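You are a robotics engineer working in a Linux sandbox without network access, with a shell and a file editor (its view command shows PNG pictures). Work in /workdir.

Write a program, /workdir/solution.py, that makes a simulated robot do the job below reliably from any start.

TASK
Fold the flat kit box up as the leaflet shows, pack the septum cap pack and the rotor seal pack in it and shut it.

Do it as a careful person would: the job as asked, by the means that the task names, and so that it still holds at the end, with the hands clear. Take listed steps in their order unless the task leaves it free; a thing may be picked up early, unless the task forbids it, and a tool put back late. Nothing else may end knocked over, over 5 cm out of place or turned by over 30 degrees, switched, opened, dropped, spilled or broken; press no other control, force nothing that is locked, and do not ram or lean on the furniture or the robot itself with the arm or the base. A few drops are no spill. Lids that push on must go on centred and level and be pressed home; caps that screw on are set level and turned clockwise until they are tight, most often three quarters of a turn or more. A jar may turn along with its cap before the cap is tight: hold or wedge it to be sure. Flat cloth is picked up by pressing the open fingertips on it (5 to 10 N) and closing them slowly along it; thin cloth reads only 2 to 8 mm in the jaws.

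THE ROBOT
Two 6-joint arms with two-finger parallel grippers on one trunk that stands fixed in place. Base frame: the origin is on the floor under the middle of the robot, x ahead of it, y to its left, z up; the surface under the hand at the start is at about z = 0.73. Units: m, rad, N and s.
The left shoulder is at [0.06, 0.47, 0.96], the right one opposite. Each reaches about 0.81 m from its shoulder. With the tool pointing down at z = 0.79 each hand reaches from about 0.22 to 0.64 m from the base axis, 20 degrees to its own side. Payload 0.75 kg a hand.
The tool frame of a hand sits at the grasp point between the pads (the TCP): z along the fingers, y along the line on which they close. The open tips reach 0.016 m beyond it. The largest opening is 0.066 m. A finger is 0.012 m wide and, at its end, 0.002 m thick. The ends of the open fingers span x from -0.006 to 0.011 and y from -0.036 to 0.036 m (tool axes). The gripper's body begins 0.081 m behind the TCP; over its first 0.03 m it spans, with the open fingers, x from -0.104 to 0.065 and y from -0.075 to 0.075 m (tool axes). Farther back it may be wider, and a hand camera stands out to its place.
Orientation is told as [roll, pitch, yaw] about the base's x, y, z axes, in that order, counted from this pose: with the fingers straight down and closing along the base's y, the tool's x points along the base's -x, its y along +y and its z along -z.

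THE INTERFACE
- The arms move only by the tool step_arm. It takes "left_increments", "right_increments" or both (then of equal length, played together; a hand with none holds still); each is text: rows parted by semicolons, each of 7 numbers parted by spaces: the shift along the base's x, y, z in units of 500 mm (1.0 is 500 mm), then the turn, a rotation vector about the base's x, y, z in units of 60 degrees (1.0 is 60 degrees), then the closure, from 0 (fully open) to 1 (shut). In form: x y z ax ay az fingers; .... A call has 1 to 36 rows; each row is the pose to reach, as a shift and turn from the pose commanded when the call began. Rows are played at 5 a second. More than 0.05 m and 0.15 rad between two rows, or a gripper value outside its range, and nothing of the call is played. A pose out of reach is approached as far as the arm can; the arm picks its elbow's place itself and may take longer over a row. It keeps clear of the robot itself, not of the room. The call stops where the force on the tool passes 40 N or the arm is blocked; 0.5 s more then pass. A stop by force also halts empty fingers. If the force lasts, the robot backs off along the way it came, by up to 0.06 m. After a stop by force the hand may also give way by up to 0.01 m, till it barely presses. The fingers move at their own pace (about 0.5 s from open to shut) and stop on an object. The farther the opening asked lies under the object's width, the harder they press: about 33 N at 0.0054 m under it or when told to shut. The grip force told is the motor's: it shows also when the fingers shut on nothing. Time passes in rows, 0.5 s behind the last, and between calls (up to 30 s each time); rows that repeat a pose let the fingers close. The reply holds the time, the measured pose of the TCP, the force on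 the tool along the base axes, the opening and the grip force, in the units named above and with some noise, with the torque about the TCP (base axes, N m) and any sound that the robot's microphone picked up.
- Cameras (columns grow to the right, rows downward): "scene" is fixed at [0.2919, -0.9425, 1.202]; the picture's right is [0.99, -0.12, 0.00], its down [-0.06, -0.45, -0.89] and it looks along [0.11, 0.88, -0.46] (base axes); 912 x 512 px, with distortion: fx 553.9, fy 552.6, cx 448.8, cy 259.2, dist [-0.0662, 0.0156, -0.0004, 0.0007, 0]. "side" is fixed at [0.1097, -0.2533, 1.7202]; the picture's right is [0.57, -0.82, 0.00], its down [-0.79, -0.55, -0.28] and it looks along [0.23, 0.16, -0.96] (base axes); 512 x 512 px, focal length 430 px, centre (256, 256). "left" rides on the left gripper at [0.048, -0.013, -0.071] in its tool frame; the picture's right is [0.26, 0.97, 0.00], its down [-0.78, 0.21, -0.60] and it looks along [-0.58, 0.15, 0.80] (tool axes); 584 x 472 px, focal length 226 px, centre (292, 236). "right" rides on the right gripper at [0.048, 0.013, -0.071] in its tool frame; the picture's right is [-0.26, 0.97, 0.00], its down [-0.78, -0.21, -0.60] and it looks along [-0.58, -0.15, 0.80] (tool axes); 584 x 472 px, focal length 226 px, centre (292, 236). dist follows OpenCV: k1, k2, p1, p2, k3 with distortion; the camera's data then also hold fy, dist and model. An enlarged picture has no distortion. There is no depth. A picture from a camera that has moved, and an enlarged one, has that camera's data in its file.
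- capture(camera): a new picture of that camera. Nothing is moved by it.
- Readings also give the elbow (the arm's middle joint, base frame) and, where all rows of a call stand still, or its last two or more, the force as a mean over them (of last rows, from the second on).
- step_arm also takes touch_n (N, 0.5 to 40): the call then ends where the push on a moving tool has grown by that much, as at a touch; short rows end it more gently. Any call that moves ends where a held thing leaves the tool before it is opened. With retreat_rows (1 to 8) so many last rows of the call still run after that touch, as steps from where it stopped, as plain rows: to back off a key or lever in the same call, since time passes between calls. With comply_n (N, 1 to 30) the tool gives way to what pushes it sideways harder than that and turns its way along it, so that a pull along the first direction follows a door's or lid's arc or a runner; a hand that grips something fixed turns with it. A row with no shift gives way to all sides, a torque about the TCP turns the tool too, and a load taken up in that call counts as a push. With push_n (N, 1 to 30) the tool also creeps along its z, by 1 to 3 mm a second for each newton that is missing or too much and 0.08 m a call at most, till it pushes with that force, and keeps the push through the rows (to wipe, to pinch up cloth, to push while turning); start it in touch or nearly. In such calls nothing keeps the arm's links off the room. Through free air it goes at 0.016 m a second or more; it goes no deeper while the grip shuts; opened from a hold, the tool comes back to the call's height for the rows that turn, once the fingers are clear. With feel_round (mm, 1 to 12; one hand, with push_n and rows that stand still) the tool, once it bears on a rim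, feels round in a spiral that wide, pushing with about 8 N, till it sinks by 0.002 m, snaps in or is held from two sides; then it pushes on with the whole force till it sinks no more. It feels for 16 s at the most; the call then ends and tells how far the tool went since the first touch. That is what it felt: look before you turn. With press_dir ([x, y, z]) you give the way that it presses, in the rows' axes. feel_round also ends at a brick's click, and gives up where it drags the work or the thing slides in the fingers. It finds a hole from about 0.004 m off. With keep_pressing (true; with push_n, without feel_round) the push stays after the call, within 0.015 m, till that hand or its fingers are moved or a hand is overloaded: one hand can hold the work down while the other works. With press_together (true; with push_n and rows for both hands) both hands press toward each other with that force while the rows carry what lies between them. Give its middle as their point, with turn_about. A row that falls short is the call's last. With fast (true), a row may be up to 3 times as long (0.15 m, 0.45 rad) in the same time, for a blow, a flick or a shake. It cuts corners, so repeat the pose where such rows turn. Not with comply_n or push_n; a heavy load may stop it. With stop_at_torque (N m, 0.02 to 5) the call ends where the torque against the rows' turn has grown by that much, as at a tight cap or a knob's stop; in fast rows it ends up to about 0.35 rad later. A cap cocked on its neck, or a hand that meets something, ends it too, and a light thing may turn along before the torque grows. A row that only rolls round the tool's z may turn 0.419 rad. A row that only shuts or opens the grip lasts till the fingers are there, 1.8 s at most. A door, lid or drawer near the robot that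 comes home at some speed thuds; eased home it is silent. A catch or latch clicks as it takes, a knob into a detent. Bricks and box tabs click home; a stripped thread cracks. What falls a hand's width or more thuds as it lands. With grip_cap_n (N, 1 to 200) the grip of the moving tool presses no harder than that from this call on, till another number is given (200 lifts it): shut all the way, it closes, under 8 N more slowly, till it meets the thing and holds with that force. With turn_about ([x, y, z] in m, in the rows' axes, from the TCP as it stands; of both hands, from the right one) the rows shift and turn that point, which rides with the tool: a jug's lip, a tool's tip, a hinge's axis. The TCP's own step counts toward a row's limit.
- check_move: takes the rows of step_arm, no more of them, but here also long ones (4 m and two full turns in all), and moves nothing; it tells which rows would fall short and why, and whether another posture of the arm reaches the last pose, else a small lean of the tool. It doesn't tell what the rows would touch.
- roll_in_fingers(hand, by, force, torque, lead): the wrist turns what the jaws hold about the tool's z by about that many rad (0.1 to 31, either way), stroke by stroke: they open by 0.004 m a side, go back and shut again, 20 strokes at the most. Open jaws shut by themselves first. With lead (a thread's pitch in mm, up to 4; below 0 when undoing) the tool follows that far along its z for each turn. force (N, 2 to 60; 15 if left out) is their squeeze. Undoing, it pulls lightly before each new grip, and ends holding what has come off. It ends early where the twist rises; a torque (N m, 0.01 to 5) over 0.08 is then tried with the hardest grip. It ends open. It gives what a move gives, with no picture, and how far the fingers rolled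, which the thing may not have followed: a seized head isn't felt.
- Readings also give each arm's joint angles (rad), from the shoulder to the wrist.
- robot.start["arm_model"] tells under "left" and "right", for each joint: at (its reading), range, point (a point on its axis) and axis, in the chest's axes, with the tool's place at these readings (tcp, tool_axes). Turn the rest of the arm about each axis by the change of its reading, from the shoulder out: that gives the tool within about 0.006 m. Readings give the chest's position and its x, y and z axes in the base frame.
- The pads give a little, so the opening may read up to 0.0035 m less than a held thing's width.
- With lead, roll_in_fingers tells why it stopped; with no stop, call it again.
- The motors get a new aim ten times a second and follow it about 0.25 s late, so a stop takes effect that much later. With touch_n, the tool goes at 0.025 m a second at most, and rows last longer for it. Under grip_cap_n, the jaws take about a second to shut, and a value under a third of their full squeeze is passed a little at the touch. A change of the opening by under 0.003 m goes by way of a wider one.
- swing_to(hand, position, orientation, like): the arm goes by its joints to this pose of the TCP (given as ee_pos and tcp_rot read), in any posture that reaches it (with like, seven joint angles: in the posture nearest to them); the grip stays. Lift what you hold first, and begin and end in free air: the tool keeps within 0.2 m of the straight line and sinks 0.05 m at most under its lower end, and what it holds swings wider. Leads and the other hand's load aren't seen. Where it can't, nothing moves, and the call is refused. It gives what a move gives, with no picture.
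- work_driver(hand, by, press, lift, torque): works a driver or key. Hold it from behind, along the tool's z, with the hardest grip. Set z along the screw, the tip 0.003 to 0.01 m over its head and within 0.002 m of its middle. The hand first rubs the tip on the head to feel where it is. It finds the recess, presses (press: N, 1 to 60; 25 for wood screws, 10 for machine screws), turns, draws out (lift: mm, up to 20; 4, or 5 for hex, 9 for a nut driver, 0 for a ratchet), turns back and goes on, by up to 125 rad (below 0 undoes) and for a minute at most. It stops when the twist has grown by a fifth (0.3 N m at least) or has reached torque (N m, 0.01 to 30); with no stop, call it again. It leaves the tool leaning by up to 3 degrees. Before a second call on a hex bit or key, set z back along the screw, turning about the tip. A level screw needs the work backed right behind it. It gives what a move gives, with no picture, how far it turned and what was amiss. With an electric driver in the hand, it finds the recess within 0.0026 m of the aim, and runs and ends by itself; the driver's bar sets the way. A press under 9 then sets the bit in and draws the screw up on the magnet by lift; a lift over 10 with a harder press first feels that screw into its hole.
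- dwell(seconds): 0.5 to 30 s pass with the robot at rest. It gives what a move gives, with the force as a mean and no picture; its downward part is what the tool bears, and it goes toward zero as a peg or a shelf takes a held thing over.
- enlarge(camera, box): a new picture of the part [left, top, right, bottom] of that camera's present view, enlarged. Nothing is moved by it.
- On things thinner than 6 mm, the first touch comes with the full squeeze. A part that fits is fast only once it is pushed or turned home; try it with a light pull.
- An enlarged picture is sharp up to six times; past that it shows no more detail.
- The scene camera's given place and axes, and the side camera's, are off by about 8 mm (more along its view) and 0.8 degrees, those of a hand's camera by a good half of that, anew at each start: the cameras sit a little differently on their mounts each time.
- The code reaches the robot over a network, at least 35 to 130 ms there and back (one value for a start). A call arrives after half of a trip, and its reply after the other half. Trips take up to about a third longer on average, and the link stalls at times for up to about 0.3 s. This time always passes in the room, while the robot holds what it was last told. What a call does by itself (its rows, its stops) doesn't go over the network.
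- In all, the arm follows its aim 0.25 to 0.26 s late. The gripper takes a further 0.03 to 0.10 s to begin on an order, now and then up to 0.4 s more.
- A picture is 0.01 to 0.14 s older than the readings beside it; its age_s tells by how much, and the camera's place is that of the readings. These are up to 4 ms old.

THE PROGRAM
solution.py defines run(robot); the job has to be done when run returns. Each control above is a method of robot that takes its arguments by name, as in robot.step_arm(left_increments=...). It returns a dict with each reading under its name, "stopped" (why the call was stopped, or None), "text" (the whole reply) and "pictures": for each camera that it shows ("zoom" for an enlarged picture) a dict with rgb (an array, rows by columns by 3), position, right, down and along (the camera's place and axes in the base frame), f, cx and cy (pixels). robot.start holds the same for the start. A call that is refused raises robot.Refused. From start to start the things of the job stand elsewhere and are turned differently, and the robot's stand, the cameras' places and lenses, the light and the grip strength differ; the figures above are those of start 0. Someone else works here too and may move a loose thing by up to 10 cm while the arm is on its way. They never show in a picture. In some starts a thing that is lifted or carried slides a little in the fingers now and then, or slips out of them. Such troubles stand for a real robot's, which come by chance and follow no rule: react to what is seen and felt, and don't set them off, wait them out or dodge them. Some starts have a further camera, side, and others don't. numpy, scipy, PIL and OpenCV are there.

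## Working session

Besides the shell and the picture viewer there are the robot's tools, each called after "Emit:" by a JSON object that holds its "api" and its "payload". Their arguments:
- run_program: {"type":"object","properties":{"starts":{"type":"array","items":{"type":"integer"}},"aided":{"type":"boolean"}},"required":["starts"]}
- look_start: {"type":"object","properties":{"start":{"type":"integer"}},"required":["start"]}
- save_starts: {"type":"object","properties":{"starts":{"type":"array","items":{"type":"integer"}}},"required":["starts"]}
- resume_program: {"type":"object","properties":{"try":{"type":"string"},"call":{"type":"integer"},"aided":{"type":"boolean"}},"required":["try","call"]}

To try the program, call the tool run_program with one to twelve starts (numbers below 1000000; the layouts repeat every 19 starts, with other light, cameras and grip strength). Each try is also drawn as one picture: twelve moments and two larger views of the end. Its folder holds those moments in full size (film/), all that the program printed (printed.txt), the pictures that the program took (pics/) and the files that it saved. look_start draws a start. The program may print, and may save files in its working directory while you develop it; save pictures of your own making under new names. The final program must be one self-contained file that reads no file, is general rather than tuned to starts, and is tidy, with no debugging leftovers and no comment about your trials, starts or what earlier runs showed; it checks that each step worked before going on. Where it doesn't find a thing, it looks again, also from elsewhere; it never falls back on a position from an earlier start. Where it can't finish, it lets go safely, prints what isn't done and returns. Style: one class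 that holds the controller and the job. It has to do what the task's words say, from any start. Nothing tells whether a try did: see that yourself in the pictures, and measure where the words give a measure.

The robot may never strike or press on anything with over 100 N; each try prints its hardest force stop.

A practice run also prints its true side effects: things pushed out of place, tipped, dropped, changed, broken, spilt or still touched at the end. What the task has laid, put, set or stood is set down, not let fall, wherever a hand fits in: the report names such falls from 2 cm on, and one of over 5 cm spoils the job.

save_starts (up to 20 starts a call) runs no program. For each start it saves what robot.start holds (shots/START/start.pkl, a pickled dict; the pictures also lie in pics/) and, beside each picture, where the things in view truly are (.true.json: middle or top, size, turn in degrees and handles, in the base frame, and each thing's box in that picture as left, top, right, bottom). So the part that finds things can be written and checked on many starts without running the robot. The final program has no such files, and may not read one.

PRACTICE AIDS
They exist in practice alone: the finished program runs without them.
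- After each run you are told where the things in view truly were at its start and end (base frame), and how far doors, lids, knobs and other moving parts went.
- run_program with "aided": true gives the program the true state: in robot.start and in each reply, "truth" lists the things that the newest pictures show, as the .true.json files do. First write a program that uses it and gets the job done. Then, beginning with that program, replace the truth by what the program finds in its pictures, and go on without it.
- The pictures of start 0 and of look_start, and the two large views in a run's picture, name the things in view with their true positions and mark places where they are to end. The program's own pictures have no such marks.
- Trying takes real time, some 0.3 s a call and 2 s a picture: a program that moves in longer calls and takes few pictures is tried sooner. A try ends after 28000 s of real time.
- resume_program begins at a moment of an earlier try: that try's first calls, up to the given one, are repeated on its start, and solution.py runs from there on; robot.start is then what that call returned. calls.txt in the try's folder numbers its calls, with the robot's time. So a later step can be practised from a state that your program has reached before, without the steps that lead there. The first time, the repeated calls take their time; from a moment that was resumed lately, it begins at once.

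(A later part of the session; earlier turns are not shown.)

```bash
cd /workdir; ls dev runs | head -80; wc -l dev/*.py
```

```text
dev:
__pycache__
box.py
cal1.py
cal2.py
ctl.py
dry.py
job.py
lib.py
mont.py
sim.py
t1.py
t2.py
topv.py

runs:
002_start0
003_start0
004_start4
005_start4
006_start15
007_start15
008_start15
009_start15
010_start17
010_start4
011_start4
012_start4
013_start4
014_start4
015_start4
016_start4
017_start4
018_start4
019_start4
020_start4
021_start4
022_start4
023_start4
   84 dev/box.py
   21 dev/cal1.py
   33 dev/cal2.py
   91 dev/ctl.py
   34 dev/dry.py
   58 dev/job.py
  134 dev/lib.py
   12 dev/mont.py
  111 dev/sim.py
    4 dev/t1.py
   13 dev/t2.py
   16 dev/topv.py
  611 total
```

```bash
cd /workdir; cat dev/lib.py dev/box.py dev/ctl.py
```

```text
import numpy as np, pickle, cv2, json
from scipy.spatial.transform import Rotation as Rot
R0=np.diag([-1.,1.,-1.])
def rv(v): return Rot.from_rotvec(np.asarray(v,float)).as_matrix()
def vr(R): return Rot.from_matrix(R).as_rotvec()
def rz(d): return rv([0,0,np.radians(d)])
def rx(d): return rv([np.radians(d),0,0])
def ry(d): return rv([0,np.radians(d),0])
def unit(v): v=np.asarray(v,float); return v/np.linalg.norm(v)
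def tool(z,y):
    z=unit(z); y=np.asarray(y,float); y=unit(y-z*(y@z)); return np.column_stack([np.cross(y,z),y,z])
def rpy2R(a): return Rot.from_euler('xyz',a).as_matrix()@R0
def R2rpy(R): return Rot.from_matrix(R@R0).as_euler('xyz')
np.set_printoptions(precision=4,suppress=True,linewidth=200)
class Bot:
    def __init__(s,robot):
        s.rb=robot; s.r=robot.start; s.hist=[]; s.seen=set(); s.logf=open('log.txt','a'); s.n=0
        s.cmd={h:s.pose(h) for h in('left','right')}
        s.g={h:(1. if s.r[h+'_gripper_width']<0.005 else 1-s.r[h+'_gripper_width']/0.066) for h in s.cmd}
        s.g={h:float(np.clip(v,0,1)) for h,v in s.g.items()}
        s.T={}; s.upd(s.r)
    def log(s,*a): print(*a,file=s.logf,flush=True)
    def upd(s,r):
        for t in r.get('truth',[]) or []: s.T[t['name'].replace('flat kit box ','')]=t
    def pose(s,h): return np.array(s.r[h+'_ee_pos']),rpy2R(s.r[h+'_tcp_rot'])
    def F(s,h): return np.array(s.r[h+'_contact_force'])
    def q(s,h): return np.array(s.r[h+'_joint angles'])
    def angles(s):
        return ' '.join(f"{''.join(w[0] for w in n.split())}={t['now']:.0f}" for n,t in sorted(s.T.items()) if 'now' in t)+f" box={s.T['flat kit box']['centre']},{s.T['flat kit box']['yaw']},{s.T['flat kit box']['tilt']}"
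    def play(s,left=None,right=None,**o):
        P={h:v for h,v in(('left',left),('right',right)) if v}
        n=max(map(len,P.values()))
        P={h:list(v)+[v[-1]]*(n-len(v)) for h,v in P.items()}
        Q={h:[] for h in P}
        for i in range(n):
            A={h:(Q[h][-1][:2] if i else s.cmd[h]) for h in P}
            m=int(max(max(np.linalg.norm(P[h][i][0]-A[h][0])/.047,np.linalg.norm(vr(P[h][i][1]@A[h][1].T))/.143) for h in P))+1
            for h in P:
                p,R,g=P[h][i]; d=vr(R@A[h][1].T); Q[h]+=[(A[h][0]+(p-A[h][0])*k/m,rv(d*k/m)@A[h][1],g) for k in range(1,m+1)]
        P=Q; n=max(map(len,P.values()))
        for a in range(0,n,36):
            kw={}
            for h,v in P.items():
                p0,Q0=s.cmd[h]
                kw[h+'_increments']=';'.join(' '.join(f'{x:.5f}' for x in[*((p-p0)/.5),*(vr(R@Q0.T)/(np.pi/3)),g]) for p,R,g in v[a:a+36])
            s.r=s.rb.step_arm(**kw,**o); s.upd(s.r); s.n+=1
            for h,v in P.items():
                p,R,g=v[a:a+36][-1]; s.g[h]=g
                s.cmd[h]=s.pose(h) if s.r['stopped'] else (p,R)
            s.hist.append(dict(r={k:v for k,v in s.r.items() if k!='pictures'},cmd=dict(s.cmd)))
            tx=s.r['text'].split('time_s')[0].strip()
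            if tx and not s.r['stopped'] and tx not in s.seen: s.seen.add(tx); s.log('  TEXT',s.n,tx[:300])
            if s.r['stopped']: s.log('  stopped:',s.r['stopped']); break
        return s.r
    def line(s,h,p=None,R=None,g=None,v=0.15,w=0.6,start=None):
        p0,Q0=start or s.cmd[h]
        p=p0 if p is None else np.asarray(p,float); R=Q0 if R is None else R; g=s.g[h] if g is None else g
        d=vr(R@Q0.T); n=int(max(1,np.ceil(np.linalg.norm(p-p0)/(v*.2)),np.ceil(np.linalg.norm(d)/(w*.2))))
        return [(p0+(p-p0)*k/n,rv(d*k/n)@Q0,g) for k in range(1,n+1)]
    def go(s,h,p=None,R=None,g=None,v=0.15,w=0.6,hold=0,**o):
        L=s.line(h,p,R,g,v,w); return s.play(**{h:L+[L[-1]]*hold},**o)
    def by(s,h,d,**o): return s.go(h,s.cmd[h][0]+np.asarray(d,float),**o)
    def fine(s,h,p,R,n=3,tol=0.001,**o):
        p=np.asarray(p,float); s.go(h,p,R,**o)
        for i in range(n):
            pm,Rm=s.pose(h); e=p-pm; E=R@Rm.T
            if np.linalg.norm(e)<tol and np.linalg.norm(vr(E))<0.015: break
            s.go(h,s.cmd[h][0]+e,E@s.cmd[h][1])
    def cap(s,c):
        r=s.rb.capture(camera=c); s.upd(r); s.n+=1; return r['pictures'][c]
    def zoom(s,c,box):
        r=s.rb.enlarge(camera=c,box=[float(b) for b in box]); s.upd(r); s.n+=1; return r['pictures']['zoom']
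    def look(s,c,P,half):
        pic=s.rb.start['pictures'].get(c) if s.rb.start.get('pictures') else None
        if pic is None:
            if not hasattr(s,'_'+c): setattr(s,'_'+c,s.cap(c))
            pic=getattr(s,'_'+c)
        u=proj(pic,P); d=(np.asarray(P)-pic['position'])@pic['along']; r=half*pic['f']/d
        H,W=pic['rgb'].shape[:2]
        return s.zoom(c,[max(0,u[0]-r),max(0,u[1]-r),min(W,u[0]+r),min(H,u[1]+r)])
    def save(s): pickle.dump(s.hist,open('hist.pkl','wb'))
def proj(pic,P):
    P=np.asarray(P,float)-pic['position']; d=P@pic['along']
    x,y=P@pic['right']/d,P@pic['down']/d
    if pic.get('dist') is not None:
        k1,k2,p1,p2,k3=pic['dist']; r=x*x+y*y; m=1+k1*r+k2*r*r+k3*r**3
        x,y=x*m+2*p1*x*y+p2*(r+2*x*x),y*m+p1*(r+2*y*y)+2*p2*x*y
    return np.stack([pic['cx']+pic['f']*x,pic['cy']+pic.get('fy',pic['f'])*y],-1)
def loadpic(png):
    J={k:(np.array(v) if isinstance(v,list) else v) for k,v in json.load(open(png.replace('.png','.json'))).items()}
    J['rgb']=cv2.imread(png)[...,::-1].copy(); return J
class Frame:
    def __init__(s,b):
        t=b.T['flat kit box']; s.o=np.array([*t['centre'][:2],0.73]); s.R=rz(t['yaw']-180)
    def p(s,x,y,z): return s.o+s.R@np.array([x,y,z])/1000
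    def d(s,*v): return s.R@np.array(v,float)
    def inv(s,p): return s.R.T@(p-s.o)*1000
    def tool(s,z,y): return s.R@tool(z,y)
TIP=np.array([0.0025,0,0.016])
def tcp(tip,R): return tip-R@TIP
def tip(b,h): p,R=b.pose(h); return p+R@TIP
def sind(a): return np.sin(np.radians(a))
def cosd(a): return np.cos(np.radians(a))
SH={'left':np.array([0.06,0.47,0.96]),'right':np.array([0.06,-0.47,0.96])}
SG={'left':-1,'right':1}
LU,LF,LW,OFF=np.hypot(.3,.06),0.3,0.1997,np.arctan2(.06,.3)
QLO=np.array([-3.054,-1.815,0.035,-3.054,-1.8326,-3.054]);QHI=np.array([3.054,1.2217,3.1067,3.054,2.199,3.054])
def Z(a): c,s=np.cos(a),np.sin(a); return np.array([[c,-s,0],[s,c,0],[0,0,1]])
def Y(a): c,s=np.cos(a),np.sin(a); return np.array([[c,0,s],[0,1,0],[-s,0,c]])
def q6(q): return np.delete(np.asarray(q,float),2) if len(q)==7 else np.asarray(q,float)
def fk(h,q,full=False):
    q=q6(q); g=SG[h]; A=Z(g*q[0]); e=SH[h]+A@Y(q[1]+OFF)@[0,0,LU]; Bm=A@Y(q[1]+q[2]); w=e+Bm@[0,0,LF]
    R=Bm@Z(g*q[3])@Y(q[4])@Z(g*q[5])
    return (w+R[:,2]*LW,R,e,w) if full else (w+R[:,2]*LW,R)
def ik(h,p,R,near=None):
    g=SG[h]; w=p-R[:,2]*LW-SH[h]; r=np.hypot(*w[:2]); D=np.linalg.norm(w)
    c=(D*D-LU*LU-LF*LF)/(2*LU*LF)
    if abs(c)>1: return None
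    bend=np.arccos(c); up=np.arctan2(r,w[2])-np.arctan2(LF*np.sin(bend),LU+LF*c)
    q1=np.arctan2(w[1],w[0]); q2=up-OFF; q3=bend+OFF
    M=(Z(q1)@Y(q2+q3)).T@R
    q5=np.arccos(np.clip(M[2,2],-1,1)); q4=np.arctan2(M[1,2],M[0,2]); q7=np.arctan2(M[2,1],-M[2,0])
    return np.array([g*q1,q2,q3,g*q4,q5,g*q7])
def margin(h,p,R):
    q=ik(h,p,R)
    return -1 if q is None else min((q-QLO).min(),(QHI-q).min())
def jac(h,q,off=np.zeros(3)):
    p,R=fk(h,q); p=p+R@off; J=np.zeros((6,6)); q=q6(q)
    for i in range(6):
        d=np.zeros(6); d[i]=1e-5; p2,R2=fk(h,q+d); J[:3,i]=(p2+R2@off-p)/1e-5; J[3:,i]=vr(R2@R.T)/1e-5
    return J
K=np.array([43,265,227,10.4,37,10.4])
def with_force(h,p,R,F):
    q=ik(h,p,R); return fk(h,q+(jac(h,q,TIP)[:3].T@np.asarray(F,float))/K)
from lib import *
from scipy import ndimage
TH=3.0
def sym(h): return h+[(-x,y) for x,y in h[::-1]]
# name: parent, hinge point, outward direction, outline (mm, flat)
PAN={'base':(None,None,None,sym([(81.5,-71.7),(81.5,71.6)]))}
PAN['front']=('base',(0,71.6),(0,1),sym([(81.5,71.6),(83,78),(83,119.8)]))
PAN['top']=('front',(0,119.8),(0,1),sym([(78.5,119.8),(78.5,126.3)]))
PAN['inner']=('top',(0,126.3),(0,1),sym([(78.5,126.3),(76,173),(63,173),(60.5,176),(29,176),(27,173)]))
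PAN['back']=('base',(0,-71.7),(0,-1),sym([(81,-119.5),(81,-71.7)]))
PAN['lid']=('back',(0,-119.5),(0,-1),sym([(77,-252.4),(77,-119.5)]))
PAN['flap']=('lid',(0,-252.4),(0,-1),sym([(60,-291),(71.5,-252.4)]))
for n,s in(('+',1),('-',-1)):
    m=lambda P:[(s*x,y) for x,y in P][::s]
    PAN['side'+n]=('base',(s*81.5,0),(s,0),m([(81.5,-68.2),(129.3,-68.2),(129.3,68.2),(81.5,68.2)]))
    PAN['fear'+n]=('side'+n,(0,68.2),(0,1),m([(84.5,68.2),(127.5,68.2),(127.5,108.5),(118,128),(84.5,128)]))
    PAN['bear'+n]=('side'+n,(0,-68.2),(0,-1),m([(84.5,-123),(117.5,-123),(127.5,-103),(127.5,-68.2),(84.5,-68.2)]))
    PAN['wing'+n]=('lid',(s*76.7,0),(s,0),m([(76.7,-245),(116,-230),(116,-169),(108,-153),(100,-141.5),(91,-132),(83,-126.5),(76.7,-126)]))
TRUE={'front':'front wall','top':'wall top','inner':'inner wall','back':'back wall','lid':'lid','flap':'lid flap'}
for n,w in(('+','left'),('-','right')): TRUE.update({'side'+n:w+' side','fear'+n:w+' front ear','bear'+n:w+' back ear','wing'+n:w+' lid wing'})
def frames(ang):
    T={'base':np.eye(4)}
    for n,(par,p,d,_) in PAN.items():
        if par is None: continue
        M=np.eye(4); R=rv(np.array([d[1],-d[0],0])*np.radians(ang.get(n,0))); o=np.array([*p,TH/2]); M[:3,:3]=R; M[:3,3]=o-R@o; T[n]=T[par]@M
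    return T
def truepose(T):
    A=[];Bv=[]
    for n,c in {'flat kit box':(0,0),'back wall':(0,-95.8),'front wall':(0,95.8),'inner wall':(0,150.3),'lid':(0,-186.4),'lid flap':(0,-272.3),'left side':(105.5,0),'right side':(-105.5,0),'left back ear':(105.5,-95.1),'right back ear':(-105.5,-95.1),'left front ear':(105.5,97.5),'right front ear':(-105.5,97.5),'left lid wing':(95,-189.3),'right lid wing':(-95,-189.3)}.items():
        if n in T: A.append(complex(*c)/1000); Bv.append(complex(*T[n]['centre'][:2]))
    A=np.array(A);Bv=np.array(Bv); r=np.sum((Bv-Bv.mean())*np.conj(A-A.mean())); r/=abs(r); o=Bv.mean()-r*A.mean()
    return np.array([o.real,o.imag,np.angle(r)])
def outline(step=4):
    from matplotlib_free import inside
def inside(poly,P):
    x,y=P[...,0],P[...,1]; c=np.zeros(x.shape,bool)
    for (a,b),(e,f) in zip(poly,poly[1:]+poly[:1]):
        if b!=f: c^=((b>y)!=(f>y))&(x<(e-a)*(y-b)/(f-b)+a)
    return c
def flat_samples(step=4):
    P=[];N=[];ID=[]
    polys=[(n,v[3]) for n,v in PAN.items()]+[('slot',[(26,63),(26,68),(63,68),(63,63)]),('slot',[(-63,63),(-63,68),(-26,68),(-26,63)])]
    for n,poly in polys:
        for k,(a,b) in enumerate(zip(poly,poly[1:]+poly[:1])):
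            a=np.array(a,float);b=np.array(b,float);L=np.linalg.norm(b-a);d=(b-a)/L;m=max(1,int(L/step))
            for t in (np.arange(m)+.5)/m:
                p=a+(b-a)*t; nn=np.array([d[1],-d[0]])
                if n=='slot' or not any(inside(v[3],p+nn*1.) for v in PAN.values()): P.append([*p,TH]);N.append([*nn,0]);ID.append((n,k))
    return np.array(P),np.array(N),ID
def classes(rgb):
    f=cv2.GaussianBlur(rgb.astype('f'),(0,0),.7)+4; R,G,Bl=f[...,0],f[...,1],f[...,2]
    a=np.log(R/G); b=np.log(G/Bl); sg=lambda x:1/(1+np.exp(-np.clip(x,-20,20)))
    green=sg((-a-.05)/.02)*sg((b-.08)/.03)*sg((G-30)/5)
    card=sg((a+.03)/.02)*sg((b-.1)/.03)*sg((R-95)/10)*sg((.55-a)/.03)
    return card,green,f
def moved(pic,x):
    E=rv(x[3:6]); q=dict(pic); q['position']=pic['position']+x[:3]
    for k in('right','down','along'): q[k]=E@pic[k]
    return q
def samp(im,uv): return cv2.remap(im,(uv[...,0]-.5).astype('f'),(uv[...,1]-.5).astype('f'),cv2.INTER_LINEAR,borderMode=cv2.BORDER_CONSTANT,borderValue=0)
FP,FN,FID=flat_samples()
def fitcam(pic,pose,sp=.012,sr=.07):
    card,green,f=classes(pic['rgb']); Rb=Z(pose[2]); o=np.array([pose[0],pose[1],.73])
    P=o+FP@Rb.T/1000; N=FN@Rb.T; x=np.zeros(6); H,W=card.shape; lum=f[...,0]
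    prior=np.array([1/sp]*3+[1/sr]*3)
    for Wd in [45,35,25,18,12,8,5,4,3,3]:
        c=moved(pic,x); dep=(P-c['position'])@c['along']; u=proj(c,P)
        T=np.cross(N,[0,0,1]); t=proj(c,P+T*1e-3)-u; n=np.stack([t[:,1],-t[:,0]],1); n/=np.linalg.norm(n,axis=1)[:,None]
        n*=np.sign(np.sum(n*(proj(c,P+N*1e-3)-u),1))[:,None]
        ok=(dep>.03)&(u[:,0]>3)&(u[:,0]<W-3)&(u[:,1]>3)&(u[:,1]<H-3)
        ts=np.arange(-Wd-14,Wd+14.1,.5); uv=u[:,None]+n[:,None]*ts[None,:,None]
        C=samp(card,uv); G=samp(green,uv); L=samp(lum,uv)
        box=lambda A,a,b:ndimage.uniform_filter1d(A,b-a,axis=1)[:,np.clip(np.arange(len(ts))+(a+b)//2,0,len(ts)-1)]
        gn=np.maximum.reduce([box(G,k,k+4) for k in(2,6,10,14,18)])
        sc=box(C,-8,-2)*(1-box(C,2,5))*gn*np.clip((box(L,-3,-1)-box(L,1,3))/(box(L,-3,-1)+10)*4,0,1)
        gr=(np.roll(L,1,1)-np.roll(L,-1,1)); sc=sc*np.clip(gr,0,None)**.5*np.exp(-.5*(ts/Wd/1.2)**2)*(np.abs(ts)<=Wd)
        k=sc.argmax(1); i=np.arange(len(k)); ok&=sc[i,k]>1
        m=u+n*ts[k][:,None]
        for it in range(3):
            res=lambda x:np.sum((proj(moved(pic,x),P[ok])-m[ok])*n[ok],1)
            r=res(x); J=np.stack([(res(x+d*1e-5)-r)/1e-5 for d in np.eye(6)],1); s=max(.6,Wd/5)
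            w=1/(1+(r/s)**2)/s**2/4
            A=J.T@(J*w[:,None])+np.diag(prior**2); x=x-np.linalg.solve(A,J.T@(w*r)+prior**2*x)
    return x,A,dict(u=proj(moved(pic,x),P),ok=ok,r=r,n=n,dep=dep)
from box import *
from scipy.optimize import least_squares
KJ=np.array([43,200,170,10.4,37,10.4]); BAND=np.array([.002,.011,.010,.004,.006,.004])
SIGC=np.r_[[.03,.012,.012,.05,.05,.05],[.004]*3,[.008]*3,[.005]*3,[.008]*2]
def tfk(h,q,th):
    p,R=fk(h,q6(q)+th[:6]); E=rv([*th[15:17],0]); return SH[h]+E@(p-SH[h])+th[12:15],E@R
def tik(h,p,R,th):
    E=rv([*th[15:17],0]); q=ik(h,SH[h]+E.T@(p-th[12:15]-SH[h]),E.T@R); return None if q is None else q-th[:6]
def campred(d,th):
    p0,Q0=fk(d['h'],d['q']);p1,Q1=tfk(d['h'],d['q'],th); cl=d['R'].T@(d['c']-d['p'])
    return np.r_[p1+Q1@(cl+th[6:9])-(p0+Q0@cl),vr(Q1@rv(th[9:12])@Q0.T)]
def sag(q):
    a=np.sin(q[1]+OFF); e=np.sin(q[1]+q[2]); return np.array([0,.018*a+.009*e,.003*e,0,0,0])
class Ctl(Bot):
    def __init__(s,robot,state=None):
        super().__init__(robot)
        s.th={h:np.zeros(17) for h in s.cmd}; s.obs={h:[] for h in s.cmd}; s.f={h:np.zeros(3) for h in s.cmd}; s.bias={h:np.zeros(6) for h in s.cmd}
        s.des={h:s.true(h) for h in s.cmd}; s.marks={}; s.base=0
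        if state: s.__dict__.update(pickle.load(open(f'/workdir/runs/{state[0]}/marks.pkl','rb'))[state[1]]); s.n=state[1]
    def mark(s,tag=''):
        import copy
        s.marks[s.n]=copy.deepcopy({k:getattr(s,k) for k in('th','obs','f','bias','des','cmd','g','T')}); pickle.dump(s.marks,open('marks.pkl','wb')); s.log('MARK',s.n,tag)
    def true(s,h): p,R=tfk(h,s.q(h),s.th[h]); return p+R@TIP,R
    def qof(s,h,t,R): return tik(h,t-R@TIP,R,s.th[h])
    def ok(s,h,t,R,m=.05):
        q=s.qof(h,t,R); return q is not None and min((q-QLO).min(),(QHI-q).min())>m and q[4]>.25 and q[2]>.4
    def swing(s,h,t,R):
        p,Q=fk(h,s.qof(h,t,R)); s.r=s.rb.swing_to(hand=h,position=list(p),orientation=list(R2rpy(Q))); s.n+=1; s.upd(s.r); s.cmd[h]=(p,Q); s.des[h]=(t,R)
    def seg(s,h,t=None,R=None,g=None,F=None,v=.15,w=.6,n=1,start=None):
        t0,Q0,g0,F0=start or (*s.des[h],s.g[h],s.f[h])
        t=t0 if t is None else np.asarray(t,float); R=Q0 if R is None else R; g=g0 if g is None else g; F=F0 if F is None else np.asarray(F,float)
        d=vr(R@Q0.T); n=int(max(n,np.ceil(np.linalg.norm(t-t0)/(v*.2)),np.ceil(np.linalg.norm(d)/(w*.2)),np.ceil(np.linalg.norm(F-F0)/6)))
        return [(t0+(t-t0)*k/n,rv(d*k/n)@Q0,g,F0+(F-F0)*k/n) for k in range(1,n+1)]
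    def path(s,h,*legs):
        L=[]
        for k in legs: L+=s.seg(h,start=L[-1] if L else None,**k)
        return L
    def run(s,ff=1,**paths):
        rows={}
        for h,L in paths.items():
            qp=s.qof(h,*s.des[h]); sg=np.zeros(6); rows[h]=[]
            for t,R,g,F in L:
                q=s.qof(h,t,R)
                if q is None or (q>QHI).any() or (q<QLO).any(): raise RuntimeError(f'unreachable {h} {t} {q}')
                sg=np.clip(sg+(q-qp)/.002,-1,1); qp=q
                qc=q+ff*BAND*sg+s.bias[h]-sag(q)
                if F.any(): qc=qc+jac(h,q,TIP)[:3].T@F/KJ
                rows[h].append((*fk(h,qc),g))
            s.des[h]=L[-1][:2]; s.f[h]=L[-1][3]
        s.play(**rows)
        if s.r['stopped']:
            for h in paths: s.des[h]=s.true(h); s.f[h]=np.zeros(3)
    def mv(s,h,t=None,R=None,ff=1,**k): s.run(ff=ff,**{h:s.seg(h,t,R,**k)})
    def jmv(s,h,t,R,g=None):
        qa=s.qof(h,*s.des[h]); q=s.qof(h,t,R); n=int(np.abs(q-qa).max()/.08)+3; L=[]
        for i in range(1,n+1): p,Q=tfk(h,qa+(q-qa)*i/n,s.th[h]); L.append((p+Q@TIP,Q,s.g[h] if g is None else g,np.zeros(3)))
        s.run(**{h:L})
    def err(s,h): return q6(s.q(h))-s.qof(h,*s.des[h])
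    def trim(s,h):
        s.bias[h]=s.bias[h]-s.err(h)
    def observe(s,h,pose):
        pic=s.cap(h); p,R=s.pose(h); d=dict(h=h,q=q6(s.q(h)),p=p,R=R,c=pic['position'])
        x0=campred(d,s.th[h]); x,A,I=fitcam(moved(pic,x0),pose,*((.004,.02) if len(s.obs[h])>3 else (.012,.07)))
        d['x']=np.r_[x0[:3]+x[:3],vr(rv(x[3:])@rv(x0[3:]))]; d['L']=np.linalg.cholesky(np.linalg.inv(np.linalg.inv(A)+np.diag([.0005**2]*3+[.002**2]*3))).T
        t=s.true(h)[0]-pic['position']; s.log('obs',h,I['ok'].sum(),((x[:3]+np.cross(x[3:],t))*1000).round(1),np.degrees(x[3:]).round(1),'qerr',(s.err(h)*1000).round())
        s.obs[h].append(d); qd=s.qof(h,*s.des[h])
        f=lambda th:np.concatenate([d['L']@(campred(d,th)-d['x']) for d in s.obs[h]]+[th/SIGC])
        s.th[h]=least_squares(f,s.th[h],x_scale=SIGC,loss='soft_l1',f_scale=2).x
        p,R=tfk(h,qd,s.th[h]); s.des[h]=(p+R@TIP,R)
class TB(Frame):
    def __init__(s,b,flat=True):
        if flat: s.pose=truepose(b.T)
        else:
            t=b.T['flat kit box']; A=np.array(b.T['left side']['pivot'])-b.T['right side']['pivot']; Bv=np.array(b.T['front wall']['pivot'])-b.T['back wall']['pivot']
            s.pose=np.array([*t['centre'][:2],np.angle(complex(*A[:2])+complex(*Bv[:2])*-1j)])
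        s.o=np.array([*s.pose[:2],.73]); s.R=Z(s.pose[2])
def aim(tilt,az,roll):
    """fingers point down, leaning by tilt so that the tip is toward azimuth az; roll = azimuth of tool y minus 90"""
    z=np.array([sind(tilt)*cosd(az),sind(tilt)*sind(az),-cosd(tilt)])
    return rv(np.radians(tilt)*np.array([sind(az),-cosd(az),0]))@rz(roll)@R0
def ang(b): return {k:b.T[v]['now'] for k,v in TRUE.items() if v in b.T}
def angs(b): return ' '.join(f'{k}={v:.0f}' for k,v in ang(b).items() if abs(v)>.5)
def corner(R,g,side):
    """offset from the tip middle to the lowest corner of the finger on the given side (world direction)"""
    sy=np.sign(R[:,1]@side); c=[R@[x,sy*.033*(1-g),0] for x in(-.006,.006)]
    return min(c,key=lambda v:v[2])
def st(b,B,h,tag='',c=0):
    t=b.T['flat kit box']
    b.log(b.n,round(b.r['time_s'],1),tag,h[0],B.inv(b.true(h)[0]+c).round(1),'des',B.inv(b.des[h][0]+c).round(1),'dR',np.degrees(B.R.T@vr(b.true(h)[1]@b.des[h][1].T)).round(1),'F',b.F(h).round(),'w',round(b.r[h+'_gripper_width']*1000,1),round(b.r[h+'_grip_force']),angs(b),B.inv(np.array(t['centre'])).round()[:3],t['tilt'])
def dw(b,t): b.r=b.rb.dwell(seconds=t); b.n+=1; b.upd(b.r)
def G(w): return float(np.clip(1-w/66,0,1))
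```

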